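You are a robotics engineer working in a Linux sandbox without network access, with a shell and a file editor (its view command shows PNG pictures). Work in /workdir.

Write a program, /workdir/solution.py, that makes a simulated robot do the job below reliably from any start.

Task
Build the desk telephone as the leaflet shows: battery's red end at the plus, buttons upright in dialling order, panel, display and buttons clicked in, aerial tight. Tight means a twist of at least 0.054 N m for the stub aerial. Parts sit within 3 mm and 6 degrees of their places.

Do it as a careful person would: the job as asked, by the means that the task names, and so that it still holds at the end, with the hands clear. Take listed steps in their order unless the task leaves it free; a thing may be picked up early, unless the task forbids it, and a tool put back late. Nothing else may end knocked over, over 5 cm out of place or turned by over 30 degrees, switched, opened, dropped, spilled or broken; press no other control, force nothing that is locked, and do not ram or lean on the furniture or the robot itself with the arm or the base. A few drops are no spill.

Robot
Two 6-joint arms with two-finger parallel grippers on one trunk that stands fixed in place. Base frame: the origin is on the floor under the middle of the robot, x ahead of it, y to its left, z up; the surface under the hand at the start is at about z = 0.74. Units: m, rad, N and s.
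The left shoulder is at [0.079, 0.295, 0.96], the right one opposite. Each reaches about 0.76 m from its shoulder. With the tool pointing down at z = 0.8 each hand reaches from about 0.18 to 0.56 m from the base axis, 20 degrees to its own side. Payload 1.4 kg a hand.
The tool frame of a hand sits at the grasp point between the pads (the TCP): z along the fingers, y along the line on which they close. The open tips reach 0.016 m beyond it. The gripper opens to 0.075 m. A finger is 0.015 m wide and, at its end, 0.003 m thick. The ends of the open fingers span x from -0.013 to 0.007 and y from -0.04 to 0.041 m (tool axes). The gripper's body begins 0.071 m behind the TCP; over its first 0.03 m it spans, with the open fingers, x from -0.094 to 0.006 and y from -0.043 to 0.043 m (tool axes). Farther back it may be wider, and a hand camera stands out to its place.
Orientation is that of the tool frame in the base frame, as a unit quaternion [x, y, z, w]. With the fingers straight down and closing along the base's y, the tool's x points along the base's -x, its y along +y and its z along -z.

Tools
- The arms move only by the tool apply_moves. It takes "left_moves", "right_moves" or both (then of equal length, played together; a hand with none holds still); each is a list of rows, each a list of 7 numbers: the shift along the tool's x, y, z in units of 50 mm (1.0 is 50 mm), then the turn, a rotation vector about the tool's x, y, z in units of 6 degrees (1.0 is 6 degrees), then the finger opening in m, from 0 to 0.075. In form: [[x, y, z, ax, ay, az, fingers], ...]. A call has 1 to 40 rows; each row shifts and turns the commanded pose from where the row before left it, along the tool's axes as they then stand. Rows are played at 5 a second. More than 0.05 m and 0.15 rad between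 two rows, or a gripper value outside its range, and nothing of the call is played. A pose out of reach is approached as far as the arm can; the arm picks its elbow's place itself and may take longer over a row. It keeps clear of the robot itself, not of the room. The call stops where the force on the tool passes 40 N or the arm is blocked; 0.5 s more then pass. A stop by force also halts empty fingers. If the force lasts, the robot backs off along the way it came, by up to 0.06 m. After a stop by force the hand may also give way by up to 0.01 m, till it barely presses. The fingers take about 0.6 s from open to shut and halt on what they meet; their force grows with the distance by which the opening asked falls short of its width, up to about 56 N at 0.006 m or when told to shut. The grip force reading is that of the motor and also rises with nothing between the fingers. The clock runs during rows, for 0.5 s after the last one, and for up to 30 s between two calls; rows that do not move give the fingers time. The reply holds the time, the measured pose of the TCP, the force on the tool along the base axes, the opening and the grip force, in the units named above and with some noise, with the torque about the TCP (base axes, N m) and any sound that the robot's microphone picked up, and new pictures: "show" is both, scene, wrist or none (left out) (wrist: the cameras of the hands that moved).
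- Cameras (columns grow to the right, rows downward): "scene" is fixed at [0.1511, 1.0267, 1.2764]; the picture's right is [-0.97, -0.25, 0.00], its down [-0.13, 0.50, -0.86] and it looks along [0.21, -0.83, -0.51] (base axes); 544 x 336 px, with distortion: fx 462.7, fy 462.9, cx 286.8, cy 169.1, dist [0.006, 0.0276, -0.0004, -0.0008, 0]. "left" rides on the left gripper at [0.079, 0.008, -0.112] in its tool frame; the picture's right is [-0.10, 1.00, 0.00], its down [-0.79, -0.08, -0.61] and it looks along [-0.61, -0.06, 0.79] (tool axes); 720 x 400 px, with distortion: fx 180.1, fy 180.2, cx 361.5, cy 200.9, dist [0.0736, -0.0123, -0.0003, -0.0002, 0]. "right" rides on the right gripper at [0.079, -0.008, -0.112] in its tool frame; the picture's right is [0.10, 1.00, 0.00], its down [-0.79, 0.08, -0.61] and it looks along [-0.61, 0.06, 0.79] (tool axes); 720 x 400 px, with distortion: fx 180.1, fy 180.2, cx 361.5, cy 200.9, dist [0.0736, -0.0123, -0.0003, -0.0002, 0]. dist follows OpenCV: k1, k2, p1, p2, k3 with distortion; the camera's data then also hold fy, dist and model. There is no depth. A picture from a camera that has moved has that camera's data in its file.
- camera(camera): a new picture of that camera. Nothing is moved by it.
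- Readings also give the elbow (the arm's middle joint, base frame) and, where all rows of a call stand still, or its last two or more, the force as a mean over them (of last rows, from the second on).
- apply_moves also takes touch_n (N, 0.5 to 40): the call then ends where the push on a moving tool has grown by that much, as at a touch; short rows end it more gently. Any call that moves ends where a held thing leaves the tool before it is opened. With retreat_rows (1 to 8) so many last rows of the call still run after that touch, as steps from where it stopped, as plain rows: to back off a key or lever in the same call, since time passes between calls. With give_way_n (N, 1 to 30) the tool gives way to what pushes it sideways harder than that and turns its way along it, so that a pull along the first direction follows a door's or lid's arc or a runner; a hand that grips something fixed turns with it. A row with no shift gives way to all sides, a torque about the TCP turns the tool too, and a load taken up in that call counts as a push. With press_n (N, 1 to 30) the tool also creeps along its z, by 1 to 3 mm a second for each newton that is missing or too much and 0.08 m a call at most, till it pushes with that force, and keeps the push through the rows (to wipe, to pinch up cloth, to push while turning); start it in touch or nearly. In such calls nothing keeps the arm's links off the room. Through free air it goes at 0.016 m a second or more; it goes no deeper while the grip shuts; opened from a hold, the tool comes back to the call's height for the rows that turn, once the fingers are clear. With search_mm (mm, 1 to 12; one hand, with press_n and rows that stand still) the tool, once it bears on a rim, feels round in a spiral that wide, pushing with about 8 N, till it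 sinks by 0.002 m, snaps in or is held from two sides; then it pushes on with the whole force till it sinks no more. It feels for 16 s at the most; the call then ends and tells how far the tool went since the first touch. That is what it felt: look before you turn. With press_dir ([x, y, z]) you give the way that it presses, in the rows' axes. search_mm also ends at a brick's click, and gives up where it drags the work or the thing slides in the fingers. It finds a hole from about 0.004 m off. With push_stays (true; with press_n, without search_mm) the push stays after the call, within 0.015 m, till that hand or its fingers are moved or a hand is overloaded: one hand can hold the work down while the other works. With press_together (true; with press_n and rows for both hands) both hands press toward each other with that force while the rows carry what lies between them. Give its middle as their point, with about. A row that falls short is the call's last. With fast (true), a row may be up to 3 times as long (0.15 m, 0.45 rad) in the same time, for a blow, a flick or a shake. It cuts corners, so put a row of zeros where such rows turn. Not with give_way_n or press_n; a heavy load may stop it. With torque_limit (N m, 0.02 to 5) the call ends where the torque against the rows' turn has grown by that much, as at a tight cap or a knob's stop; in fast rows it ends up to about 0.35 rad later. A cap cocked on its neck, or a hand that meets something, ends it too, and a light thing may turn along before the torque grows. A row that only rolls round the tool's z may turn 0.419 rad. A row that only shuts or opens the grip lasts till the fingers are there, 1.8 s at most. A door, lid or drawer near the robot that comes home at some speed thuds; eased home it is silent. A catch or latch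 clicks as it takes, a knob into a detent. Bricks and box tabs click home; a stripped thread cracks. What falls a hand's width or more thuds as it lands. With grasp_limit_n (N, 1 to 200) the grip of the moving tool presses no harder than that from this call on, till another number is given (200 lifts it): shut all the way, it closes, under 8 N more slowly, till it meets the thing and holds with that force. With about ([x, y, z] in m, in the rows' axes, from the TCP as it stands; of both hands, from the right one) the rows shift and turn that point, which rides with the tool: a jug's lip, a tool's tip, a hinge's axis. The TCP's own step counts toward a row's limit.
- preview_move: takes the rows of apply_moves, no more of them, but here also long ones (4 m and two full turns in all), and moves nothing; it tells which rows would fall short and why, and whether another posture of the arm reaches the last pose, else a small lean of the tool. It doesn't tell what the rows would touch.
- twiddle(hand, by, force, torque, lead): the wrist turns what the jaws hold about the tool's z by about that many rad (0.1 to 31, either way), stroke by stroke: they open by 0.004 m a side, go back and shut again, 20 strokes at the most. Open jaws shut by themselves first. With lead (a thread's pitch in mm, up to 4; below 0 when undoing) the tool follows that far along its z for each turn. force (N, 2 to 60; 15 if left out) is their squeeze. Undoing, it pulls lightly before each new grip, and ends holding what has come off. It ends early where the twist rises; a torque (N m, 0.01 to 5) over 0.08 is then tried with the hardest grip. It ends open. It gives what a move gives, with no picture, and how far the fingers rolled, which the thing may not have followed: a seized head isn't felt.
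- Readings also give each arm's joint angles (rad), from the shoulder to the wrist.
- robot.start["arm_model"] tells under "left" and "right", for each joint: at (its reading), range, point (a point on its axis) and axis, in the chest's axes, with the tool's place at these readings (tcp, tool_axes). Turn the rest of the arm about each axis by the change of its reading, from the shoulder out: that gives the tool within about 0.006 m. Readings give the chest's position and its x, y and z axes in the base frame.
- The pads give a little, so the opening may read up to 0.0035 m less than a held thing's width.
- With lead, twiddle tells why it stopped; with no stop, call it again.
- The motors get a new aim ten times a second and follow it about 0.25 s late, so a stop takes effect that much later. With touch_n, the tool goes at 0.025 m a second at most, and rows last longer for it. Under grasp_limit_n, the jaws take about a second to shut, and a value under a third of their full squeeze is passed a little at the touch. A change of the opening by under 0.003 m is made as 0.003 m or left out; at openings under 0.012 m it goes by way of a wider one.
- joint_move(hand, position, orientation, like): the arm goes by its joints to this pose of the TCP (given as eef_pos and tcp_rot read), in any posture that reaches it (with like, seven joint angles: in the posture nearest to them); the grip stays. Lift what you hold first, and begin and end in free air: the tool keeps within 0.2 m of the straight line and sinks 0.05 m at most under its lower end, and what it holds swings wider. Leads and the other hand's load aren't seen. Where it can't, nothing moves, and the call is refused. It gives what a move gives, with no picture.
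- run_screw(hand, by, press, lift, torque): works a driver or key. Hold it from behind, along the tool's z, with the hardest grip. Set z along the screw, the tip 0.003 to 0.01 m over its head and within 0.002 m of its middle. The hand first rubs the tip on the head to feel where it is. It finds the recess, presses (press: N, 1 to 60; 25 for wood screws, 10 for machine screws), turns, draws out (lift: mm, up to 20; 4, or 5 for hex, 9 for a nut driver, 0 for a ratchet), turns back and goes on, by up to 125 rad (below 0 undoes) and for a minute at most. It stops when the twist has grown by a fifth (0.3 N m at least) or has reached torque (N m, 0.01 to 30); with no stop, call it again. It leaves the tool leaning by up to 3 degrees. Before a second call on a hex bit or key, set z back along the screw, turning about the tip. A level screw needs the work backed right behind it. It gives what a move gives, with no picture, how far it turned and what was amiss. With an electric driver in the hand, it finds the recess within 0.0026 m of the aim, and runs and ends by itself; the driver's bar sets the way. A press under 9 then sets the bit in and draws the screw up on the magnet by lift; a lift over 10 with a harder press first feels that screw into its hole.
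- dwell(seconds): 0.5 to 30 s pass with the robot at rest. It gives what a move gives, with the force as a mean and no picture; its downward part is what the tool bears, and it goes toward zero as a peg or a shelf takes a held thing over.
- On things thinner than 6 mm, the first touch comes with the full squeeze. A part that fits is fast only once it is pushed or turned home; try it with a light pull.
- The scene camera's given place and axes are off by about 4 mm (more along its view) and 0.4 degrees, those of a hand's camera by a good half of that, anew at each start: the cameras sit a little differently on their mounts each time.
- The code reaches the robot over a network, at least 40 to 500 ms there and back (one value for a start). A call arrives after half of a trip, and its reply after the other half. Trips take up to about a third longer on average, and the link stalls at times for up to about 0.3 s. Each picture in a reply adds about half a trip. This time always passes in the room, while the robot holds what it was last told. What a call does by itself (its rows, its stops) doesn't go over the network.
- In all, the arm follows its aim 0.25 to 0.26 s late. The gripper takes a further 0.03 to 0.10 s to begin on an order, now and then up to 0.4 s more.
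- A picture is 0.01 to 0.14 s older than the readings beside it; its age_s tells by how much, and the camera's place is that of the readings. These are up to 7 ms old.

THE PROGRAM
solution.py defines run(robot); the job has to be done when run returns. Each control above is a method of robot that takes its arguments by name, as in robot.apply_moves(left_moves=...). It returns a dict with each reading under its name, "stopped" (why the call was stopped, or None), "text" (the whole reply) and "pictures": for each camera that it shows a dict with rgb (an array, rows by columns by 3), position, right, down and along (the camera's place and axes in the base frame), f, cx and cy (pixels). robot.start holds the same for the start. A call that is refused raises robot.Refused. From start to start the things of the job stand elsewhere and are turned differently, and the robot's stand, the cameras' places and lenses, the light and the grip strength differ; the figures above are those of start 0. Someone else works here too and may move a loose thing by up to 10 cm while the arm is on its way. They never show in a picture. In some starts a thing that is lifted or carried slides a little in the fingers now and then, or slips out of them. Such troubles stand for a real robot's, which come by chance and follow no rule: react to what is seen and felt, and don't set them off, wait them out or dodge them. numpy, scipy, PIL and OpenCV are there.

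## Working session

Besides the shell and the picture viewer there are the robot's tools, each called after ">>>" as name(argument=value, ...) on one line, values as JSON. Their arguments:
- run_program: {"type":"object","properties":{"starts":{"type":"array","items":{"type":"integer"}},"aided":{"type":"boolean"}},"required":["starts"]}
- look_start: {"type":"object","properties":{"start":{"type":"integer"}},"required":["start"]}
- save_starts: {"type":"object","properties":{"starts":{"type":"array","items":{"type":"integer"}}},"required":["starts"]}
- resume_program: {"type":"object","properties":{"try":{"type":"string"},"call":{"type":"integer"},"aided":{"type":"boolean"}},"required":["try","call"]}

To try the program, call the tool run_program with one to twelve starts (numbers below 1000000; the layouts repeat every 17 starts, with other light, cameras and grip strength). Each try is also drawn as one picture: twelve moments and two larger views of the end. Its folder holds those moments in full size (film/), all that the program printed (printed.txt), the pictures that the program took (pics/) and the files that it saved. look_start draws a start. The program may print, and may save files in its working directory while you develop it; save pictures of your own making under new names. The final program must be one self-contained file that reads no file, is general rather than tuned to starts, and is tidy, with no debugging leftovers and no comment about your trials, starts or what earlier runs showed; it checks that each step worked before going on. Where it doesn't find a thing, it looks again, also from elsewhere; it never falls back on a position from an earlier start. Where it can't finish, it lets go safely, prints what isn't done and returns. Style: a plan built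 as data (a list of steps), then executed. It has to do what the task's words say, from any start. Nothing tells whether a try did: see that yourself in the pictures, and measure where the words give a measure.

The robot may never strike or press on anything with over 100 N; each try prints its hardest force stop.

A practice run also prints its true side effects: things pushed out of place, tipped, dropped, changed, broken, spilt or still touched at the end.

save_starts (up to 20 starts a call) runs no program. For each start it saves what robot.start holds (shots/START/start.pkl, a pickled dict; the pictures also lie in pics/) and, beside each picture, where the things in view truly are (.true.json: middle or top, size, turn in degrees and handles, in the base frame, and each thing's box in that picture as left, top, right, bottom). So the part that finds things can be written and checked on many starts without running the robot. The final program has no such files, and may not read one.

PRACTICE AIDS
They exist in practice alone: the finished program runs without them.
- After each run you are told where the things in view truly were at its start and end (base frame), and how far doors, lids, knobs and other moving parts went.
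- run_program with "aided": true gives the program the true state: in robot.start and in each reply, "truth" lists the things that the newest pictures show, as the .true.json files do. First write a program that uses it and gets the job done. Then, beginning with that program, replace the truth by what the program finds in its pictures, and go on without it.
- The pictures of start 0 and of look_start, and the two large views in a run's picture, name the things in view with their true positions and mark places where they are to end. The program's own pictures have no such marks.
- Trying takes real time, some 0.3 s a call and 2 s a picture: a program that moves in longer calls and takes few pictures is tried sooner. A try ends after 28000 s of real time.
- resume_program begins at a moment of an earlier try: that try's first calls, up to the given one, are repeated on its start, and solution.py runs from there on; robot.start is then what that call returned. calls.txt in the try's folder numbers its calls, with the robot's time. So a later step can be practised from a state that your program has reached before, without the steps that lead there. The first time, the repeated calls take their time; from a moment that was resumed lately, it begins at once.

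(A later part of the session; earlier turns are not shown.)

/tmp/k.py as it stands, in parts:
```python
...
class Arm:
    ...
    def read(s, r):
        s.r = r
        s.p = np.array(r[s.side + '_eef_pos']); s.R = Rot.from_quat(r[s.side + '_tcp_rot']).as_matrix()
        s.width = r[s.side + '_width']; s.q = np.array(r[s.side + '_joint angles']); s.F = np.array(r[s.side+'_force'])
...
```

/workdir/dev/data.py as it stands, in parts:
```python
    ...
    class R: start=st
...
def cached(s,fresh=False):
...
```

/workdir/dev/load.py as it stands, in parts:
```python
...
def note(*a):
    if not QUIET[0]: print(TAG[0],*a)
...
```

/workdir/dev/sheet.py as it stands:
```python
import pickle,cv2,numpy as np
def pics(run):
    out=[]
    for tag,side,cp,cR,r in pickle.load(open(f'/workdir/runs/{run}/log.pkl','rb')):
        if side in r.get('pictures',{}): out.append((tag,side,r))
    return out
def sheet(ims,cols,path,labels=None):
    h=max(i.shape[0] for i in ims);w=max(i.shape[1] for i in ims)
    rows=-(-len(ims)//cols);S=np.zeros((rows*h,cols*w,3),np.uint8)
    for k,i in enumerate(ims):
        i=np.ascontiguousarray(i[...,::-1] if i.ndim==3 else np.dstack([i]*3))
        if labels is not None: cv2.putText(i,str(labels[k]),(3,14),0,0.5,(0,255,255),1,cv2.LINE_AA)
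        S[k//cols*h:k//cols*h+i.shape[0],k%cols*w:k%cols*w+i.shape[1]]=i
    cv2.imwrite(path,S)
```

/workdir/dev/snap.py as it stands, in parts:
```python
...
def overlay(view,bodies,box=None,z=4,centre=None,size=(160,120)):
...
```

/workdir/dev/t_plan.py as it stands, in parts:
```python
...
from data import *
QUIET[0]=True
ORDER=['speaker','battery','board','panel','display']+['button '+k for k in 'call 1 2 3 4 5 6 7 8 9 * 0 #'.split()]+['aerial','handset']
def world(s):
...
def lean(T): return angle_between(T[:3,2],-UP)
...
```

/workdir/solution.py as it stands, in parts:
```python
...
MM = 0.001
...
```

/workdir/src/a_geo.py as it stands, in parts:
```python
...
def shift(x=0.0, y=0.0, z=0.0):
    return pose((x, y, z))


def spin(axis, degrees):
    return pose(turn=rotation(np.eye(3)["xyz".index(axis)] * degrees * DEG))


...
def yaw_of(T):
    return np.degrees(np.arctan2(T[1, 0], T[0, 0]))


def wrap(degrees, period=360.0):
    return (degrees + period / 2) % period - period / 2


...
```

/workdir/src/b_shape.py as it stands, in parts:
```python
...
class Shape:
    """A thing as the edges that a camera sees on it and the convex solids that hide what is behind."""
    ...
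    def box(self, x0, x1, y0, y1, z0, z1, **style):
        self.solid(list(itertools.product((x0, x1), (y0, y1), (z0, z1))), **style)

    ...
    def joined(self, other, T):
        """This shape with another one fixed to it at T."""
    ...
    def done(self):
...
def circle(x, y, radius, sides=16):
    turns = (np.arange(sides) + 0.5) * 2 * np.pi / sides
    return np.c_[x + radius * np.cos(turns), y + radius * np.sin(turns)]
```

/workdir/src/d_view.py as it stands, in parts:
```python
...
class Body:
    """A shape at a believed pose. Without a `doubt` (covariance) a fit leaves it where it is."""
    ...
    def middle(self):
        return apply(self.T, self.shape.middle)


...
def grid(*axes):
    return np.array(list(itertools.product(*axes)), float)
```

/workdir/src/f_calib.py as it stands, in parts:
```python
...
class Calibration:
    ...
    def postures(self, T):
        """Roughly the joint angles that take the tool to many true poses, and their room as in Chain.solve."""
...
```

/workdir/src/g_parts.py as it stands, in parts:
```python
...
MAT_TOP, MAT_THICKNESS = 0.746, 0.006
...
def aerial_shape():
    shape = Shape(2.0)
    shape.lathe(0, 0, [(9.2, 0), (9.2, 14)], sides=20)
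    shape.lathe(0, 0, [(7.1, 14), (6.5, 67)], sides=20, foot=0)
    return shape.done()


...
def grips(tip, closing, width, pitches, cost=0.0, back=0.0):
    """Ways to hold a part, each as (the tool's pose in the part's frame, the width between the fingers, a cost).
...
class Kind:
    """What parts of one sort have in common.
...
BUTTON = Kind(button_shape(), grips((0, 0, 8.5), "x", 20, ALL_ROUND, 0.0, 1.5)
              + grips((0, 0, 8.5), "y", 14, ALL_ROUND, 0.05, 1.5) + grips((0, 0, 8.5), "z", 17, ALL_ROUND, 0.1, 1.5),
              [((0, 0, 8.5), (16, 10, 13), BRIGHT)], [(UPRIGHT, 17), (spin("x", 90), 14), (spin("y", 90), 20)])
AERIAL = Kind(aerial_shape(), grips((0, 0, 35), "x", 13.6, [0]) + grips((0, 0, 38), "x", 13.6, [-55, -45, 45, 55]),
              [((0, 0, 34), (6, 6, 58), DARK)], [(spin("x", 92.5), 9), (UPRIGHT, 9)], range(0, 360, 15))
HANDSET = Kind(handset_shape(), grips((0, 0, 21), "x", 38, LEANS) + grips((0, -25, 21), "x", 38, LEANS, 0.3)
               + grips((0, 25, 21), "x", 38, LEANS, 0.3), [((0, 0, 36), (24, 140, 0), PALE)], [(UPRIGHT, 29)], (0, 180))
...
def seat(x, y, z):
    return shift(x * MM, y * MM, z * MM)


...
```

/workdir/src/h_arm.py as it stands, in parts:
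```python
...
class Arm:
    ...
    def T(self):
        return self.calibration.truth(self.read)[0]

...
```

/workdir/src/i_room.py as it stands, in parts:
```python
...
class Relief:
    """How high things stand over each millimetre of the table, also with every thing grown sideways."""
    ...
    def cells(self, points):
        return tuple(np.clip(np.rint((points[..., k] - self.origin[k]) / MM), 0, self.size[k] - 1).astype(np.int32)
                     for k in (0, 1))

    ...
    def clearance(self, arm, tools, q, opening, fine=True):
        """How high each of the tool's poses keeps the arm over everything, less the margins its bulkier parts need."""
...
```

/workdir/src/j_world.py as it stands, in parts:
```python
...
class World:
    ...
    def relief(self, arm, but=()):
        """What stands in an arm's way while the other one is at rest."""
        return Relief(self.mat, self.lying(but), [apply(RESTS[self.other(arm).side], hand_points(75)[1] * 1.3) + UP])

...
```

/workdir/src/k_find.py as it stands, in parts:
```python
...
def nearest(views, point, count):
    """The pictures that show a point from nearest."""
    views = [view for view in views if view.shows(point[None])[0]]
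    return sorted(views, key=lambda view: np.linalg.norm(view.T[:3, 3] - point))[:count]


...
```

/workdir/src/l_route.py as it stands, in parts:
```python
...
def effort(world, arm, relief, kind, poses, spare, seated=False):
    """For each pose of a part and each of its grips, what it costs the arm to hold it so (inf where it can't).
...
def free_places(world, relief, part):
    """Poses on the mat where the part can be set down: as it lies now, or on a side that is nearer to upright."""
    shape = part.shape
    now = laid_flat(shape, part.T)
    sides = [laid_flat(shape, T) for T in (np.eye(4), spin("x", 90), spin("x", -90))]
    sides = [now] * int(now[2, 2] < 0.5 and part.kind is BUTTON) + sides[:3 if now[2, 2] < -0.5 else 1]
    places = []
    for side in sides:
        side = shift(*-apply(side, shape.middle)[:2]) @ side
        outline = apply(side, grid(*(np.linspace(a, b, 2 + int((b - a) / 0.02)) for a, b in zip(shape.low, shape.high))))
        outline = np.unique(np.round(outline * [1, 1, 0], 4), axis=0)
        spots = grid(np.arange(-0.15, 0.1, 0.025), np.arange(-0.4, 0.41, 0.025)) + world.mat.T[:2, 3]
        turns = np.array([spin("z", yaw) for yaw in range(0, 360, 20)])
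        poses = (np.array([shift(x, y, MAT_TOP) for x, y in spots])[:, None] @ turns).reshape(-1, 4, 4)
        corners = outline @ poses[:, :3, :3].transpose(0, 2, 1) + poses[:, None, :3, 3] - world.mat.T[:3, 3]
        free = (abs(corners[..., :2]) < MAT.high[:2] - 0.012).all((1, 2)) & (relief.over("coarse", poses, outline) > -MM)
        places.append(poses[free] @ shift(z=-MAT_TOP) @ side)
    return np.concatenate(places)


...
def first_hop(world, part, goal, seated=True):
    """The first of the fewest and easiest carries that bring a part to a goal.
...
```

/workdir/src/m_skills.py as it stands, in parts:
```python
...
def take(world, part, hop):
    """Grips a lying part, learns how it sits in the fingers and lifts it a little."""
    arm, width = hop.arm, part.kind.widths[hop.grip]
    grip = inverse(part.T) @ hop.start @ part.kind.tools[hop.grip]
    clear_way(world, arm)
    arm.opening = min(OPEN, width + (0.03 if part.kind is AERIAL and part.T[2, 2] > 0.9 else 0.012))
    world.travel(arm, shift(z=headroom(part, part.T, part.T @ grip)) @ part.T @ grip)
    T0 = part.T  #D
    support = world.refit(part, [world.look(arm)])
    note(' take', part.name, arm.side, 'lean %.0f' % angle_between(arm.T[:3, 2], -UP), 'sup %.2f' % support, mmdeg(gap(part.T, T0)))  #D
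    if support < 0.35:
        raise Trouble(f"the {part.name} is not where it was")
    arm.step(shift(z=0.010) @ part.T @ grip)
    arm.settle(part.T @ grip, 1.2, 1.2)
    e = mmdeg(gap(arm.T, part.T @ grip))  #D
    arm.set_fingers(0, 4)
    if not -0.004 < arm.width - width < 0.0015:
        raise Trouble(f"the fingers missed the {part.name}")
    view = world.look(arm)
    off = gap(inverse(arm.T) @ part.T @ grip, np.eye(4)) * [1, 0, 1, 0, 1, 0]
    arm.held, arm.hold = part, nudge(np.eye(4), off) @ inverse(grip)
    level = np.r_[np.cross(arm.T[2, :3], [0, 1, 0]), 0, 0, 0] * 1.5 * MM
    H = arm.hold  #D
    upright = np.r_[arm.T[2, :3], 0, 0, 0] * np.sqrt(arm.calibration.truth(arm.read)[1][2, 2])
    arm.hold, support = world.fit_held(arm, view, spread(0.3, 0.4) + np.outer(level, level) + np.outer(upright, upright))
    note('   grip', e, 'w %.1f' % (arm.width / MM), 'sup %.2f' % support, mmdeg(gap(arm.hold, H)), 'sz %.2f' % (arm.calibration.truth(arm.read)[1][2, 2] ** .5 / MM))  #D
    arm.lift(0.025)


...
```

View /workdir/start0/pics/000_scene.png

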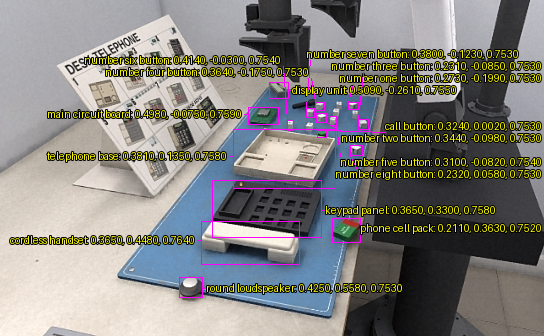

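```bash
cd /workdir; cat dev/ex11.py; cat dev/load.py dev/pv.py dev/replay.py dev/snap.py dev/calls.py; ls /tmp/loc*.pkl; ls runs/018_start18 runs/018_start18/film
```

```text
def begin(robot):
    W = World(robot); W.find_mat(); known0(W)
    for side, spots in (('right', [(.33, -.15, .86, 10), (.42, -.22, .84, -20), (.36, -.05, .84, 40)]), ('left', [(.36, .42, .88, 0), (.45, .3, .84, 20), (.38, .2, .86, -30)])):
        arm = W.arms[side]; clear_way(W, arm); vs = [View(W.robot.start['pictures'][side])]
        for x, y, z, yaw in spots: W.travel(arm, shift(x, y, z) @ spin('z', yaw) @ spin('y', 180)); vs.append(W.look(arm))
        W.find_fingers(arm, vs)
    return W
def fit(W, name, wrong=(0, 0)):
    part = W.parts[name]
    for _ in range(5):
        hop = first_hop(W, part, W.phone.T @ part.seat); take(W, part, hop)
        if hop.release is None: break
        set_down(W, part, hop)
    arm = hop.arm
    if part.kind is not AERIAL:
        insert(W, part, hop, wrong); return leave(W, part, arm)
    above = lambda h: shift(z=h) @ hop.end @ inverse(P0) @ W.phone.T @ inverse(arm.hold) if False else shift(z=h) @ W.phone.T @ S @ inverse(arm.hold)
    S = inverse(W.phone.T) @ hop.end
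    def sight(free=True):
        v = W.look(arm, free); W.watch_held(arm, v); note('  aer off', mmdeg(gap(v.T @ inverse(arm.mount) @ arm.hold, W.phone.T @ S)), arm.push)
    W.travel(arm, above(.024)); sight(); arm.step(above(.012)); sight(); arm.settle(above(.010), .6, .8, arm.hold[:3, 3])
    for k in range(6):
        arm.step(shift(z=-.0025) @ arm.T); note('  down', mmdeg(gap(arm.T @ arm.hold, W.phone.T @ S)), arm.push, extra(arm.reply))
        if arm.push > 4: break
    sight(False)
    for k in range(4):
        lag = gap(arm.aim, arm.read); R0 = arm.read
        r = W.robot.twiddle(hand=arm.side, by=6.3, force=20, torque=0.07, lead=1.0); arm.take(r)
        note('  twiddle', r['stopped'], extra(r), {k: v for k, v in r.items() if not k.startswith(('left', 'right', 'chest', 'text', 'pict'))}, mmdeg(gap(arm.read, R0)), 'lag0', mmdeg(lag), 'w', arm.width, r[arm.side + '_wrist_torque'], r[arm.side + '_force'])
        W.robot.camera(camera=arm.side)
        arm.aim = nudge(arm.read, lag)
    arm.opening = .03; arm.set_fingers(.03); leave(W, part, arm)
def main(robot):
    W = begin(robot); base = W.phone
    goal = laid_flat(base.shape, shift(-.02, .012) @ base.T @ spin("z", 4))
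    hop = first_hop(W, base, goal, False); note('hop', hop.cost, hop.grip, hop.release)
    take(W, base, hop); set_down(W, base, hop._replace(release=hop.grip)); W.phone_doubt = spread(5, 3); W.look(hop.arm)
    for n, w in (('speaker', (2.8, 0)), ('battery', (0, 2.8)), ('board', (-2, 2)), ('panel', (2, -2))): fit(W, n, w)
    note('poke', poke(W, seat(27, 0.5, 33.8)[:3, 3], 20))
    for n, w in (('display', (2, 2)), ('button 5', (-2.5, 0)), ('aerial', (0, 0)), ('button 6', (0, 2.5))): fit(W, n, w)
import glob,sys,pickle,time,os
sys.path.insert(0,'/workdir/dev'); sys.path.insert(0,'/workdir')
for _f in sorted(glob.glob('/workdir/src/*.py')): exec(compile(open(_f).read(),_f,'exec'))
from sheet import sheet,pics
np.set_printoptions(precision=3, suppress=True, linewidth=170)
def start(s): return pickle.load(open(f'/workdir/shots/{s}/start.pkl','rb'))
TAG=['']; QUIET=[False]
def note(*a):
    if not QUIET[0]: print(TAG[0],*a)
def mmdeg(d): return (np.asarray(d)/np.repeat([MM,DEG],3)).round(1)
"pv.py run cols zoom x0,y0,w,h n n n ... : crops of a run's pictures by call number (turned upright); dN = overlay"
import sys,glob,cv2,numpy as np,pickle
sys.path.insert(0,'/workdir/dev'); from sheet import sheet
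def files(d):
    fs=[f for f in sorted(glob.glob(f'{d}/pics/*.png'),key=lambda f:int(f.split('/')[-1].split('_')[0])) if not f.split('/')[-1].startswith('000_')]
    ns=[int(l.split()[0]) for l in open(f'{d}/calls.txt') if 'camera' in l]
    return dict(zip(ns,fs))
if __name__=='__main__':
    run,cols,z=sys.argv[1],int(sys.argv[2]),float(sys.argv[3]); x,y,w,h=map(int,sys.argv[4].split(',')); ims=[]
    d=glob.glob(f'/workdir/runs/{run}*')[0]; F=files(d)
    for n in sys.argv[5:]:
        if n[0]=='d':
            im=cv2.imread(glob.glob(f'{d}/dbg_{int(n[1:]):04d}.jpg')[0])[...,::-1]; im=cv2.resize(im[2*y:2*(y+h),2*x:2*(x+w)],None,fx=z/2,fy=z/2,interpolation=cv2.INTER_AREA if z<2 else cv2.INTER_CUBIC)
        else:
            im=cv2.imread(F[int(n)])[...,::-1]
            if 'scene' not in F[int(n)]: im=im[::-1,::-1]
            im=cv2.resize(im[y:y+h,x:x+w],None,fx=z,fy=z,interpolation=cv2.INTER_CUBIC)
        ims.append((255*(im/255.)**.75).astype(np.uint8))
    sheet(ims,cols,'/tmp/a.png',sys.argv[5:])
"Replays a recorded run through its own solution.py; snapshots of the world at each call"
import sys,glob,pickle,copy,cv2,numpy as np,types,io,contextlib,os
sys.path.insert(0,'/workdir/dev'); from pv import files
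class End(BaseException): pass
class Fake:
    class Refused(Exception): pass
    def __init__(s,d,stop=None):
        s.start,s.log=pickle.load(open(d+'/rec.pkl','rb')); s.F=files(d); s.k=0; s.stop=stop; s.hook=None
    def __getattr__(s,name):
        def call(**kw):
            if s.hook: s.hook(s.k,name,kw)
            if s.k>=len(s.log) or s.k==s.stop: raise End()
            n,kw0,r=s.log[s.k]; s.k+=1
            if n!=name: print('diverged at',s.k,n,name); raise End()
            r=copy.deepcopy(r)
            for p in r.get('pictures',{}).values(): p['rgb']=cv2.imread(s.F[s.k])[...,::-1].copy()
            return r
        return call
def rundir(run): return sorted(glob.glob(f'/workdir/runs/{run}*'))[0]
def module(d):
    m=types.ModuleType('sol'); sys.modules['sol']=m; exec(compile(open(d+'/solution.py').read(),d+'/solution.py','exec'),m.__dict__); return m
"snap(run): replays a run; returns {call: (view, world copy, side)} for every located picture. overlay() draws edges."
import sys; sys.path.insert(0,'/workdir/dev')
from replay import *
from sheet import sheet
def snap(run,stop=None,entry='main'):
    d=rundir(run); m=module(d); F=Fake(d,stop); out={}; last=[]
    ol=m.World.locate
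    def locate(self,arm,picture,*a,**k):
        v=ol(self,arm,picture,*a,**k); last[:]=[F.k,v,self,arm]; return v
    m.World.locate=locate
    def hook(k,name,kw):
        if last:
            n,v,W,arm=last; last.clear()
            out[n]=types.SimpleNamespace(view=v,side=arm.side,T={k:(None if p.T is None else p.T.copy()) for k,p in W.parts.items()},shape={k:p.shape for k,p in W.parts.items()},
                 held=arm.held and arm.held.name,hold=arm.hold,mount=arm.mount,width=arm.width,tool=v.T@m.inverse(arm.mount),mat=W.mat,W=W)
    F.hook=hook
    cwd=os.getcwd(); os.chdir('/tmp')
    with contextlib.redirect_stdout(io.StringIO()):
        try: getattr(m,entry)(m.Rec(F))
        except BaseException as e: hook(0,0,0)
    os.chdir(cwd)
    return m,out
def overlay(view,bodies,box=None,z=4,centre=None,size=(160,120)):
    im=cv2.resize((255*(view.rgb/255.)**.75).astype(np.uint8),None,fx=z,fy=z,interpolation=cv2.INTER_CUBIC)
    for b,c in zip(bodies,[(255,0,0),(255,255,0),(0,255,255),(255,0,255),(0,255,0)]*9):
        i=view.seen(b)
        for p in view.project(b.shape.points[i]@b.T[:3,:3].T+b.T[:3,3]): cv2.circle(im,tuple(np.round(((p+.5)*z-.5)*8).astype(int)),8,c,-1,cv2.LINE_AA,3)
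    if centre is not None:
        u,v=view.project(np.asarray(centre)); im=cv2.getRectSubPix(im,(int(size[0]*z),int(size[1]*z)),(float(u*z),float(v*z)))
    return im[::-1,::-1].copy()
"calls.py run a b : readings of calls a..b"
import sys; sys.path.insert(0,'/workdir/dev')
from load import *
np.set_printoptions(precision=1,suppress=True,linewidth=200)
d=sorted(glob.glob(f'/workdir/runs/{sys.argv[1]}*'))[0]; st,log=pickle.load(open(d+'/rec.pkl','rb')); a,b=map(int,sys.argv[2:4])
rd=lambda r,s: pose(r[s+'_eef_pos'],Rotation.from_quat(r[s+'_tcp_rot']).as_matrix()); A={s:rd(st,s) for s in ('left','right')}
for k,(n,kw,r) in enumerate(log,1):
    if n=='camera':
        if a<=k<=b: print(k,'camera',kw['camera'])
        continue
    s=kw.get('hand') or ('left' if 'left_moves' in kw else 'right')
    for row in kw.get(s+'_moves',[]):
        row=np.array(row); A[s]=A[s]@pose((row[:3]*.05).round(4),rotation((row[3:6]*6*DEG).round(4)))
    ex=' | '.join(l for l in r['text'].split('\n') if not re.match(r'(t:|left|right|chest|truth|picture)',l))
    T=rd(r,s)
    if a<=k<=b or (ex and len(sys.argv)>4): print(k,n[:5],s[0],len(kw.get(s+'_moves',[])),T[:3,3]*1e3,'z',(T[:3,2]*100).round(),'yaw %.0f'%yaw_of(T),'lag',gap(T,A[s])/np.repeat([MM,DEG],3),'F',r[s+'_force'],'w',r[s+'_width'],ex[:300])
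    if r['stopped'] or n!='apply_moves': A[s]=T
/tmp/loc17.pkl
/tmp/loc18.pkl
/tmp/loc19.pkl
/tmp/loc20.pkl
/tmp/loc21.pkl
/tmp/loc22.pkl
/tmp/loc23.pkl
/tmp/loc24.pkl
/tmp/loc25.pkl
/tmp/loc26.pkl
/tmp/loc27.pkl
/tmp/loc28.pkl
/tmp/loc29.pkl
/tmp/loc30.pkl
/tmp/loc31.pkl
/tmp/loc32.pkl
/tmp/loc33.pkl
runs/018_start18:
calls.txt
film
film.png
notes.txt
pics
printed.txt
rec.pkl
solution.py

runs/018_start18/film:
00_0s.png
01_5s.png
02_23s.png
03_31s.png
04_43s.png
05_51s.png
06_65s.png
07_71s.png
08_87s.png
09_96s.png
10_112s.png
11_113s.png
```

```bash
cd /workdir; export OMP_NUM_THREADS=1 OPENBLAS_NUM_THREADS=1; cat > dev/t_why.py <<'E'
from t_plan import *
for s in map(int,sys.argv[1:]):
    W=world(s); o=[]; arms=list(W.arms.values())
    for n in ORDER:
        p=W.parts[n]; R=[W.relief(a,but=[p]) for a in arms]
        pick=np.array([effort(W,a,r,p.kind,p.T@p.kind.twins,.012) for a,r in zip(arms,R)]).min((1,2))
        end=np.array([effort(W,a,r,p.kind,W.phone.T@p.seat@p.kind.twins,.007,True) for a,r in zip(arms,R)]).min((1,2))
        if not np.isfinite(pick.min()): o.append('%s PICK %s'%(n,p.middle.round(2)))
        if not np.isfinite(end.min()): o.append('%s SEAT %s'%(n,(W.phone.T@p.seat)[:2,3].round(2)))
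        W.phone.shape,p.fitted=W.phone.shape.joined(p.shape,p.seat),True
    print(s,'mat',W.mat.T[:2,3].round(2),'base',W.phone.T[:2,3].round(2),int(yaw_of(W.phone.T)),' | '.join(o),flush=True); del W; gc.collect()
E
cd dev; python t_why.py $(seq 17 33)
```

```text
17 mat [0.38 0.13] base [0.38 0.14] -94 aerial PICK [ 0.41 -0.17  0.75]
18 mat [0.54 0.08] base [0.52 0.08] -89 display SEAT [0.58 0.07] | aerial SEAT [0.59 0.  ]
19 mat [ 0.48 -0.02] base [ 0.46 -0.02] -89 aerial SEAT [ 0.54 -0.1 ]
20 mat [0.54 0.09] base [0.52 0.08] 157 display PICK [ 0.67 -0.23  0.75] | aerial PICK [ 0.59 -0.22  0.75] | handset SEAT [0.58 0.06]
21 mat [ 0.49 -0.07] base [ 0.48 -0.07] -89 
22 mat [0.43 0.06] base [0.49 0.08] -2 aerial PICK [ 0.47 -0.35  0.75]
23 mat [0.38 0.08] base [0.36 0.08] -89 
24 mat [0.48 0.02] base [0.46 0.02] -89 aerial SEAT [ 0.54 -0.06]
25 mat [ 0.54 -0.01] base [ 0.45 -0.03] -175 display PICK [ 0.63 -0.34  0.75]
26 mat [0.48 0.03] base [0.4  0.02] -174 display PICK [ 0.6  -0.4   0.75] | aerial PICK [ 0.5  -0.38  0.75]
27 mat [0.47 0.13] base [0.53 0.12] -155 aerial PICK [ 0.5  -0.27  0.75]
28 mat [0.43 0.04] base [0.42 0.04] -89 
29 mat [0.57 0.06] base [0.56 0.08] 0 button # SEAT [0.6  0.02] | aerial PICK [ 0.6  -0.35  0.75] | aerial SEAT [0.64 0.16] | handset PICK [0.65 0.44 0.76]
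30 mat [0.44 0.03] base [0.39 0.05] 90 aerial PICK [ 0.48 -0.35  0.75]
31 mat [ 0.42 -0.03] base [ 0.41 -0.03] -89 
32 mat [0.53 0.13] base [0.58 0.12] 0 speaker SEAT [0.64 0.08] | button call SEAT [0.65 0.13] | button # SEAT [0.62 0.05] | aerial PICK [ 0.55 -0.25  0.75] | aerial SEAT [0.66 0.19]
33 mat [ 0.53 -0.01] base [ 0.58 -0.04] 94 speaker SEAT [0.62 0.02] | button 8 SEAT [ 0.62 -0.03] | button 9 SEAT [0.62 0.01] | button * SEAT [ 0.65 -0.06] | button 0 SEAT [ 0.65 -0.02] | button # SEAT [0.64 0.01] | aerial PICK [ 0.59 -0.34  0.75]
```

```bash
cd /workdir; export OMP_NUM_THREADS=1 OPENBLAS_NUM_THREADS=1; cat > dev/t_why2.py <<'E'
from t_plan import *
for a in sys.argv[1:]:
    s,n=a.split(':'); W=world(int(s)); p=W.parts[n]
    for m in ORDER[:ORDER.index(n)]: W.parts[m].fitted=True
    arm=W.arms['left' if p.middle[1]>0 else 'right']; r=W.relief(arm,but=[p]); k=p.kind
    d=p.middle-arm.chain.points[0]; ax=p.T[:3,{'display':0,'handset':1,'aerial':2}[n]]
    tools=((p.T@k.twins)[:,None]@k.tools).reshape(-1,4,4); ok=(abs(tools[:,2,1])<.15)&(tools[:,2,2]<-.5); tools=tools[ok]
    q,room=arm.calibration.postures(tools); free=r.clearance(arm,tools,q,k.widths[0]+.012)
    print(a,'at',(p.middle-W.mat.T[:3,3]).round(3),'dist %.3f'%np.hypot(*d[:2]),'axis vs radial %.0f'%wrap(np.degrees(np.arctan2(ax[1],ax[0])-np.arctan2(d[1],d[0]))))
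    for i in np.argsort(-room)[:4]: print('    lean %.0f'%lean(tools[i]),'room %.2f free %.1f'%(room[i],free[i]/MM),q[i].round(2))
print(arm.chain.low,arm.chain.high)
E
cd dev; python t_why2.py 20:display 25:display 26:display 29:handset 17:aerial 20:aerial 22:aerial 26:aerial 27:aerial 29:aerial 30:aerial 32:aerial 33:aerial
```

```text
20:display at [ 0.13  -0.319  0.009] dist 0.617 axis vs radial -103
    lean 40 room -0.67 free 6.9 [-0.02  1.5   0.24  1.32  0.88 -1.45]
    lean 30 room -0.68 free 7.9 [-0.1   1.56  0.24  1.33  1.05  1.59]
    lean 20 room -0.68 free 8.9 [-0.06  1.52  0.24  1.36  1.23  1.63]
    lean 30 room -0.70 free 7.9 [ 0.03  1.48  0.24  1.34  1.06 -1.41]
25:display at [ 0.095 -0.33   0.008] dist 0.574 axis vs radial -71
    lean 30 room -0.24 free 6.3 [ 0.12  1.56  0.24  1.34  2.06 -1.68]
    lean 40 room -0.27 free 5.3 [0.03 1.5  0.24 1.3  2.22 1.33]
    lean 20 room -0.28 free 7.3 [ 0.07  1.53  0.24  1.39  1.89 -1.72]
    lean 30 room -0.35 free 6.3 [-0.02  1.48  0.24  1.35  2.05  1.3 ]
26:display at [ 0.122 -0.431  0.007] dist 0.551 axis vs radial 85
    lean 5 room -0.43 free 7.9 [-0.28  1.48  0.24  1.49  1.52  1.56]
    lean 23 room -0.43 free -1927.6 [-0.24  1.47  0.24  1.49  1.17 -1.54]
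    lean 14 room -0.43 free -1906.0 [-0.34  1.51  0.24  1.49  1.35  1.5 ]
    lean 33 room -0.44 free -1952.9 [-0.3   1.49  0.24  1.51  1.   -1.6 ]
29:handset at [0.074 0.378 0.018] dist 0.604 axis vs radial 103
    lean 30 room -0.57 free 18.2 [-0.41  1.54  0.24  1.33  1.04  1.63]
    lean 30 room -0.57 free 18.2 [-0.41  1.54  0.24  1.33  1.04  1.63]
    lean 40 room -0.57 free 17.1 [-0.37  1.49  0.24  1.34  0.87 -1.46]
    lean 40 room -0.57 free 17.1 [-0.37  1.49  0.24  1.34  0.87 -1.46]
17:aerial at [ 0.03  -0.303  0.007] dist 0.369 axis vs radial 19
    lean 38 room -0.38 free 2.4 [ 0.45  1.63  0.24  1.92  1.72 -0.19]
    lean 38 room -0.38 free 2.4 [ 0.45  1.63  0.24  1.92  1.72 -0.19]
    lean 48 room -0.57 free -18.1 [ 0.46  1.69  0.24  2.03  1.74 -0.16]
    lean 48 room -0.57 free -18.1 [ 0.46  1.69  0.24  2.03  1.74 -0.16]
20:aerial at [ 0.048 -0.307  0.008] dist 0.537 axis vs radial 78
    lean 38 room -0.50 free 3.5 [0.29 1.51 0.24 1.66 2.18 2.01]
    lean 38 room -0.50 free 3.5 [0.29 1.51 0.24 1.66 2.18 2.01]
    lean 48 room -0.67 free -9.1 [0.34 1.54 0.24 1.76 2.32 2.13]
    lean 48 room -0.67 free -9.1 [0.34 1.54 0.24 1.76 2.32 2.13]
22:aerial at [ 0.043 -0.408  0.007] dist 0.412 axis vs radial -114
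    lean 47 room 0.71 free -1991.5 [-0.36  0.67  1.95  0.3   0.79 -1.33]
    lean 47 room 0.71 free -1991.5 [-0.36  0.67  1.95  0.3   0.79 -1.33]
    lean 37 room 0.69 free -1964.7 [-0.28  0.65  1.92  0.36  0.97 -1.27]
    lean 37 room 0.69 free -1964.7 [-0.28  0.65  1.92  0.36  0.97 -1.27]
26:aerial at [ 0.024 -0.404  0.007] dist 0.451 axis vs radial -88
    lean 38 room 0.27 free -1962.3 [-0.51  1.2   1.08  1.09  0.94  1.17]
    lean 38 room 0.27 free -1962.3 [-0.51  1.2   1.08  1.09  0.94  1.17]
    lean 38 room 0.25 free -1966.7 [-0.36  0.97  1.31  0.99  0.91 -1.81]
    lean 38 room 0.25 free -1966.7 [-0.36  0.97  1.31  0.99  0.91 -1.81]
27:aerial at [ 0.025 -0.396  0.008] dist 0.437 axis vs radial -65
    lean 38 room -0.25 free -1950.8 [-0.08  1.29  0.7   1.6   1.   -2.31]
    lean 38 room -0.25 free -1950.8 [-0.08  1.29  0.7   1.6   1.   -2.31]
    lean 48 room -0.35 free -1980.0 [-0.13  1.5   0.34  1.88  0.93 -2.41]
    lean 48 room -0.35 free -1980.0 [-0.13  1.5   0.34  1.88  0.93 -2.41]
29:aerial at [ 0.027 -0.41   0.008] dist 0.543 axis vs radial 8
    lean 37 room -1.29 free 4.3 [-0.07  1.53  0.24  2.02  1.64  3.04]
    lean 37 room -1.29 free 4.3 [-0.07  1.53  0.24  2.02  1.64  3.04]
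    lean 47 room -1.66 free 3.5 [-0.07  1.57  0.24  2.15  1.66  3.06]
    lean 47 room -1.66 free 3.5 [-0.07  1.57  0.24  2.15  1.66  3.06]
30:aerial at [ 0.043 -0.379  0.007] dist 0.423 axis vs radial -90
    lean 38 room 0.38 free -1934.8 [-0.46  1.09  1.31  1.01  0.97  1.13]
    lean 38 room 0.38 free -1934.8 [-0.46  1.09  1.31  1.01  0.97  1.13]
    lean 48 room 0.31 free -1971.2 [-0.5   1.22  1.16  1.16  0.83  1.02]
    lean 48 room 0.31 free -1971.2 [-0.5   1.22  1.16  1.16  0.83  1.02]
32:aerial at [ 0.021 -0.377  0.008] dist 0.497 axis vs radial -23
    lean 37 room -0.80 free 4.3 [ 0.05  1.53  0.24  1.99  1.36 -2.86]
    lean 37 room -0.80 free 4.3 [ 0.05  1.53  0.24  1.99  1.36 -2.86]
    lean 47 room -1.12 free 3.5 [ 0.04  1.57  0.24  2.13  1.33 -2.91]
    lean 47 room -1.12 free 3.5 [ 0.04  1.57  0.24  2.13  1.33 -2.91]
33:aerial at [ 0.057 -0.329  0.007] dist 0.532 axis vs radial 62
    lean 37 room -0.71 free 3.4 [0.05 1.52 0.24 1.8  2.09 2.3 ]
    lean 37 room -0.71 free 3.4 [0.05 1.52 0.24 1.8  2.09 2.3 ]
    lean 47 room -0.95 free 2.4 [0.09 1.55 0.24 1.93 2.19 2.42]
    lean 47 room -0.95 free 2.4 [0.09 1.55 0.24 1.93 2.19 2.42]
[-2.583 -1.536  0.035 -1.536  0.035 -2.059] [3.019 2.059 3.054 1.536 3.107 2.059]
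```

```bash
cd /workdir; python - <<'E'
import re
p='src/g_parts.py'; s=open(p).read()
s=s.replace('''AERIAL = Kind(aerial_shape(), grips((0, 0, 35), "x", 13.6, [0]) + grips((0, 0, 38), "x", 13.6, [-55, -45, 45, 55]),
''','''AERIAL = Kind(aerial_shape(), grips((0, 0, 35), "x", 13.6, [0]) + grips((0, 0, 38), "x", 13.6, [-55, -45, 45, 55])
              + grips((0, 0, 32), "x", 13.8, [-125, -110, -90, -70, 70, 90, 110, 125], 0.0, -3.0),
''')
open(p,'w').write(s)
p='src/l_route.py'; s=open(p).read()
s=s.replace('''    sides = [now] * int(now[2, 2] < 0.5 and part.kind is BUTTON) + sides[:3 if now[2, 2] < -0.5 else 1]
    places = []
''','''    sides = [now] * int(now[2, 2] < 0.5) + sides[:3 if now[2, 2] < -0.5 else 1]
    step, turn, margin = (0.015, 15, 0.0) if part is world.phone else (0.025, 20, 0.012)
    spots = grid(np.arange(-0.15, 0.1, step), np.arange(-0.4, 0.41, step)) + world.mat.T[:2, 3]
    turns = np.array([spin("z", yaw) for yaw in range(0, 360, turn)])
    poses = (np.array([shift(x, y, MAT_TOP) for x, y in spots])[:, None] @ turns).reshape(-1, 4, 4)
    places = []
''')
s=s.replace('''        spots = grid(np.arange(-0.15, 0.1, 0.025), np.arange(-0.4, 0.41, 0.025)) + world.mat.T[:2, 3]
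        turns = np.array([spin("z", yaw) for yaw in range(0, 360, 20)])
        poses = (np.array([shift(x, y, MAT_TOP) for x, y in spots])[:, None] @ turns).reshape(-1, 4, 4)
''','')
s=s.replace("MAT.high[:2] - 0.012).all","MAT.high[:2] - margin).all")
s+='''

def bench_place(world):
    """The place for the base where the hands get at all the seats most easily, or None if it is best left alone."""
    phone, arms = world.phone, list(world.arms.values())
    bare = Relief(world.mat, [])
    places = np.concatenate([[phone.T], free_places(world, world.relief(arms[0], but=[phone]), phone)])
    costs = np.zeros(len(places))
    for name, weight in dict.fromkeys(["aerial", "speaker", "battery", "board", "panel", "display", "handset"], 1).items() \\
            | dict.fromkeys(["button 1", "button call", "button *", "button #"], 3).items():
        part, open_ = world.parts[name], np.isfinite(costs)
        seats = places[open_] @ part.seat
        twins = part.kind.twins[::max(1, len(part.kind.twins) // 8)]
        costs[open_] += weight * np.min([effort(world, arm, bare, part.kind, seats @ twin, 0.007, True).min(1)
                                         for arm in arms for twin in twins], axis=0)
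    note('bench', len(places), 'now %.2f' % costs[0], 'best', np.sort(costs)[:3])  #D
    costs[1:] += 1.0 + np.linalg.norm(places[1:, :2, 3] - phone.T[:2, 3], axis=1)
    choices = [(costs[0], None)]
    for k in np.argsort(costs)[:6]:
        if 0 < k and costs[k] < min(cost for cost, _ in choices):
            try:
                choices.append((costs[k] + first_hop(world, phone, places[k], False).cost, places[k]))
            except Trouble:
                continue
    note('   choices', [round(c[0], 2) for c in choices])  #D
    return min(choices, key=lambda choice: choice[0])[1]
'''
open(p,'w').write(s)
E
sed -i 's/^QUIET\[0\]=True/QUIET[0]=not os.environ.get("V")/' dev/t_plan.py
export OMP_NUM_THREADS=1 OPENBLAS_NUM_THREADS=1; cd dev; (V=1 python t_plan.py m 17 18 19 20 21 22 23 24 > /tmp/p1.txt 2>&1 &  V=1 python t_plan.py m 25 26 27 28 29 30 31 32 33 > /tmp/p2.txt 2>&1; wait); cat /tmp/p1.txt /tmp/p2.txt
```

```text
17 mat [0.38 0.13] base [0.38 0.14] -94  bench 207 now 0.00 best [0. 0. 0.]
    choices [np.float64(0.0)]
spe:l0 bat:ll0 boa:r2 pan:l0 dis:rl0 cal:rl0 1:rrl0 2:rl0 3:lrl0 4:rrl0 5:l0 6:l0 7:rl0 8:lrl0 9:r0 *:l0 0:r1 #:r0 aer:rrl0 han:l0 64s
18 mat [0.54 0.08] base [0.52 0.08] -89  bench 145 now inf best [0.925 1.218 1.444]
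    choices [np.float64(inf), np.float64(2.27), np.float64(2.57)]
-> [0.49 0.1 ] 180 1s spe:l0 bat:l0 boa:rr2 pan:l2 dis:rl1 cal:r2 1:rl2 2:r3 3:rl0 4:rl1 5:r3 6:rrl0 7:rl1 8:ll0 9:rl0 *:rrl0 0:rl0 #:rl0 aer:rr0 han:l3 56s
19 mat [ 0.48 -0.02] base [ 0.46 -0.02] -89  bench 249 now inf best [0.137 0.285 0.308]
    choices [np.float64(inf), np.float64(1.33)]
-> [ 0.4  -0.03] 180 2s spe:l0 bat:l0 boa:rr0 pan:l1 dis:r0 cal:rrr0 1:rr0 2:rrr0 3:rrr0 4:rr0 5:r0 6:rr0 7:r1 8:rr0 9:rr0 *:r1 0:r1 #:rr0 aer:rl0 han:l2 67s
20 mat [0.54 0.09] base [0.52 0.08] 157  bench 483 now inf best [0.692 0.987 1.131]
    choices [np.float64(inf), np.float64(1.94)]
-> [0.48 0.11] 180 1s spe:l0 bat:l1 boa:!! pan:l2 dis:!! cal:r2 1:rl1 2:rll0 3:r2 4:rl1 5:rl0 6:rll0 7:rl0 8:ll0 9:rl0 *:rll0 0:rl0 #:rll0 aer:rrr0 han:l2 64s
21 mat [ 0.49 -0.07] base [ 0.48 -0.07] -89  bench 359 now 0.80 best [0.105 0.247 0.299]
    choices [np.float64(0.8)]
spe:r1 bat:l2 boa:r2 pan:lr1 dis:rr0 cal:r0 1:rr1 2:r0 3:rrr0 4:r0 5:r0 6:rr0 7:r0 8:rr0 9:r0 *:r0 0:r0 #:r0 aer:rr0 han:l2 30s
22 mat [0.43 0.06] base [0.49 0.08] -2  bench 161 now 3.13 best [0. 0. 0.]
    choices [np.float64(3.13), np.float64(1.67), np.float64(1.68), np.float64(1.68), np.float64(1.83), np.float64(1.18), np.float64(1.85)]
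-> [0.41 0.06] -105 3s spe:l0 bat:l0 boa:r1 pan:l0 dis:rl0 cal:rr0 1:r2 2:r1 3:rr0 4:rrl0 5:rrl0 6:rrr0 7:r1 8:rrl0 9:rr0 *:rr0 0:rl0 #:rrr0 aer:rrr0 han:l0 95s
23 mat [0.38 0.08] base [0.36 0.08] -89  bench 351 now 0.00 best [0. 0. 0.]
    choices [np.float64(0.0)]
spe:l2 bat:l0 boa:r1 pan:l0 dis:rr2 cal:rl0 1:r1 2:r1 3:r0 4:r1 5:r0 6:rrr0 7:r0 8:rrl0 9:r0 *:rl0 0:r0 #:r0 aer:rr0 han:l0 40s
24 mat [0.48 0.02] base [0.46 0.02] -89  bench 377 now inf best [0.304 0.409 0.414]
    choices [np.float64(inf), np.float64(2.03), np.float64(2.12), np.float64(1.5), np.float64(1.67), np.float64(2.17)]
-> [0.43 0.01] -149 3s spe:l0 bat:l0 boa:r2 pan:l0 dis:r1 cal:ll0 1:r0 2:rr0 3:rr0 4:rrl0 5:r0 6:rr0 7:rl0 8:rr0 9:rr0 *:rl0 0:rr0 #:r0 aer:r0 han:l2 62s
25 mat [ 0.54 -0.01] base [ 0.45 -0.03] -175  bench 229 now 0.62 best [0.618 1.016 1.128]
    choices [np.float64(0.62)]
spe:l0 bat:l1 boa:rr0 pan:l2 dis:!! cal:r0 1:r1 2:r0 3:rr0 4:rrr1 5:r0 6:rrr0 7:rrr1 8:rr0 9:r0 *:rrl1 0:r1 #:r1 aer:r0 han:l3 45s
26 mat [0.48 0.03] base [0.4  0.02] -174  bench 363 now 0.10 best [0.053 0.063 0.067]
    choices [np.float64(0.1)]
spe:l0 bat:l0 boa:rr0 pan:l0 dis:!! cal:ll0 1:rr0 2:r0 3:r0 4:r1 5:r0 6:rrr0 7:r1 8:rrr0 9:r0 *:r2 0:rrl0 #:rrr0 aer:rrr0 han:l1 53s
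27 mat [0.47 0.13] base [0.53 0.12] -155  bench 267 now 3.31 best [0.049 0.065 0.066]
    choices [np.float64(3.31), np.float64(1.11)]
-> [0.47 0.15] 180 2s spe:l0 bat:l0 boa:rr3 pan:l0 dis:rl0 cal:rrl0 1:rl0 2:l2 3:l0 4:rrl0 5:l1 6:l2 7:l3 8:ll0 9:rl0 *:l1 0:rl0 #:rl0 aer:rrl0 han:l1 60s
28 mat [0.43 0.04] base [0.42 0.04] -89  bench 417 now 0.63 best [0. 0. 0.]
    choices [np.float64(0.63)]
spe:l0 bat:l0 boa:r1 pan:l1 dis:r2 cal:lr0 1:r1 2:rr1 3:rr0 4:r1 5:r0 6:rrr0 7:rr0 8:ll0 9:r0 *:r0 0:r0 #:rrr0 aer:rr0 han:l0 61s
29 mat [0.57 0.06] base [0.56 0.08] 0  bench 493 now inf best [1.165 1.516 1.769]
    choices [np.float64(inf), np.float64(3.36), np.float64(3.81), np.float64(4.34), np.float64(4.61)]
-> [0.5  0.08] 180 2s spe:l0 bat:l1 boa:!! pan:l2 dis:r2 cal:rrl0 1:rl0 2:r3 3:rl0 4:rl0 5:rl0 6:rl0 7:rl2 8:rl0 9:rrl0 *:rrl0 0:rrl0 #:rl0 aer:rrr0 han:!! 64s
30 mat [0.44 0.03] base [0.39 0.05] 90  bench 239 now 0.24 best [0. 0. 0.]
    choices [np.float64(0.24)]
spe:l0 bat:l1 boa:r0 pan:l0 dis:rr0 cal:rrl0 1:r0 2:r0 3:r1 4:r0 5:rl0 6:rrl0 7:rl0 8:rrl0 9:rl0 *:rrl1 0:rl0 #:rl0 aer:rrl0 han:l1 77s
31 mat [ 0.42 -0.03] base [ 0.41 -0.03] -89  bench 191 now 0.27 best [0. 0. 0.]
    choices [np.float64(0.27)]
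spe:l0 bat:l1 boa:r0 pan:l2 dis:r1 cal:rr0 1:r0 2:r0 3:r0 4:rr0 5:rr0 6:rr0 7:rr0 8:rrr0 9:r0 *:r0 0:r0 #:rr0 aer:rr0 han:l0 44s
32 mat [0.53 0.13] base [0.58 0.12] 0  bench 203 now inf best [0.857 0.861 0.999]
    choices [np.float64(inf), np.float64(3.4), np.float64(2.97), np.float64(3.53), np.float64(3.78), np.float64(3.41), np.float64(3.64)]
-> [0.5  0.13] -165 3s spe:l0 bat:l0 boa:!! pan:l1 dis:rrr3 cal:l1 1:rl1 2:rl0 3:l2 4:rl1 5:ll0 6:rl0 7:rll0 8:ll0 9:rll0 *:rl0 0:rl0 #:rl0 aer:rrl0 han:l2 52s
33 mat [ 0.53 -0.01] base [ 0.58 -0.04] 94  bench 397 now inf best [1.526 1.777 1.839]
    choices [np.float64(inf), np.float64(3.22), np.float64(3.32), np.float64(3.17), np.float64(4.19), np.float64(4.64), np.float64(3.41)]
-> [ 0.5  -0.05] 180 3s spe:l0 bat:l1 boa:rr0 pan:l3 dis:r3 cal:r1 1:r0 2:rrr0 3:rr0 4:rr1 5:r1 6:rr0 7:rr2 8:llr1 9:r1 *:rrl1 0:rr1 #:r1 aer:rrr0 han:lr2 62s
```

```bash
cd /workdir; export OMP_NUM_THREADS=1 OPENBLAS_NUM_THREADS=1; cat > dev/t_why3.py <<'E'
from t_plan import *
ims=[]
for s in map(int,sys.argv[1:]):
    W=world(s); W.phone.T=bench_place(W); p=W.parts['board']; k=p.kind
    for m in ('speaker','battery'): W.parts[m].fitted=True
    arms=list(W.arms.values()); R=[W.relief(a,but=[p]) for a in arms]; P=free_places(W,R[0],p)
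    print(s,'board',p.T[:2,3].round(3),'places',len(P))
    for a,r in zip(arms,R):
        pick=effort(W,a,r,k,p.T[None],.012)[0]; end=effort(W,a,r,k,(W.phone.T@p.seat)[None],.007,True)[0]; t=effort(W,a,r,k,P,.012)
        print(' ',a.side,'pick',np.flatnonzero(np.isfinite(pick)),'end',np.flatnonzero(np.isfinite(end)),'places ok',np.isfinite(t).any(1).sum(),'with pick',np.isfinite(t+pick).any(1).sum(),'with end',np.isfinite(t+end).any(1).sum())
    h=np.clip((W.relief(arms[0]).maps['fine']-.735)*6000,0,255).astype(np.uint8); im=cv2.cvtColor(h,cv2.COLOR_GRAY2RGB)
    for T in P: cv2.circle(im,tuple(int(c) for c in R[0].cells(T[:3,3])[::-1]),3,(255,0,0),-1)
    ims.append(im[380:820,280:1220][::-1,::-1].copy())
cv2.imwrite('/tmp/a.png',cv2.resize(np.vstack(ims),None,fx=.7,fy=.7,interpolation=cv2.INTER_AREA)[...,::-1])
E
cd dev; python t_why3.py 20 29 32
```

```text
20 board [ 0.661 -0.117] places 126
  left pick [] end [11 12 13 14 18 19 20 21 22 24 25 26 27] places ok 114 with pick 0 with end 113
  right pick [23] end [13 14 29 30] places ok 10 with pick 0 with end 9
29 board [ 0.691 -0.144] places 286
  left pick [] end [11 12 13 14 19 20 21 22 24 25 26] places ok 116 with pick 0 with end 114
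  right pick [23] end [13 14 29 30] places ok 126 with pick 0 with end 67
32 board [ 0.651 -0.076] places 84
  left pick [] end [11 12 13 14 19 20 21 22] places ok 0 with pick 0 with end 0
  right pick [23] end [14 16] places ok 82 with pick 0 with end 28
```

View /tmp/a.png

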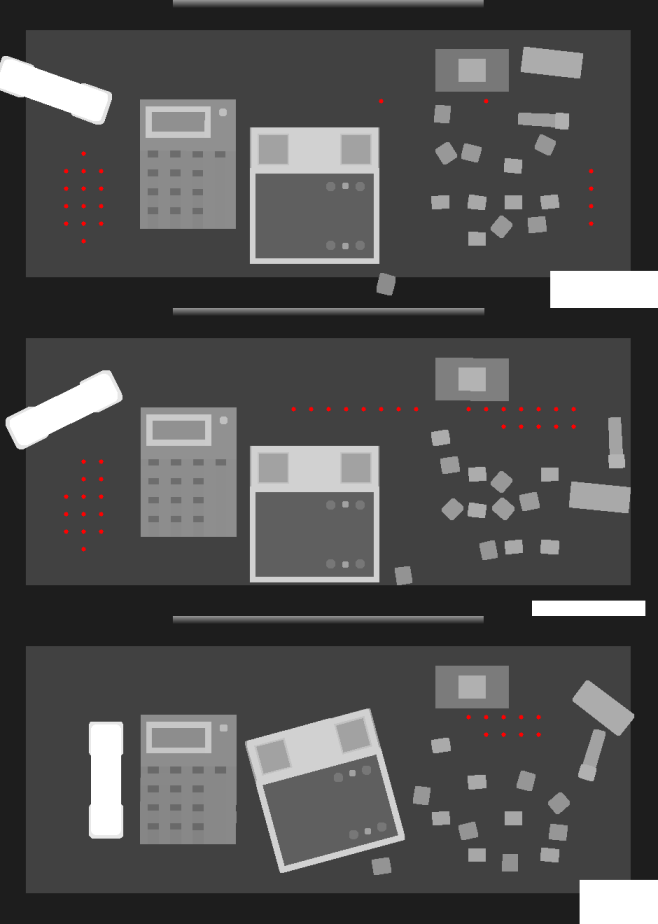

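```bash
cd /workdir; export OMP_NUM_THREADS=1 OPENBLAS_NUM_THREADS=1; cat > dev/t_rails.py <<'E'
from data import *
from snap import overlay
ims=[]
for s in (17,23,28):
    W,vs,truth=cached(s); b=W.parts['board']
    R=Shape(); 
    for y in (-1,1): R.box(y*30-4,y*30+4,-35,35,-8,0)
    R.done()
    for v in nearest(vs,b.middle,3):
        v.blockers=[]; ims.append(overlay(v,[Body(R,b.T)],centre=b.middle,z=2.5,size=(150,110)))
sheet(ims,3,'/tmp/a.png')
E
cd dev; python t_rails.py
```

```text
(no output)
```

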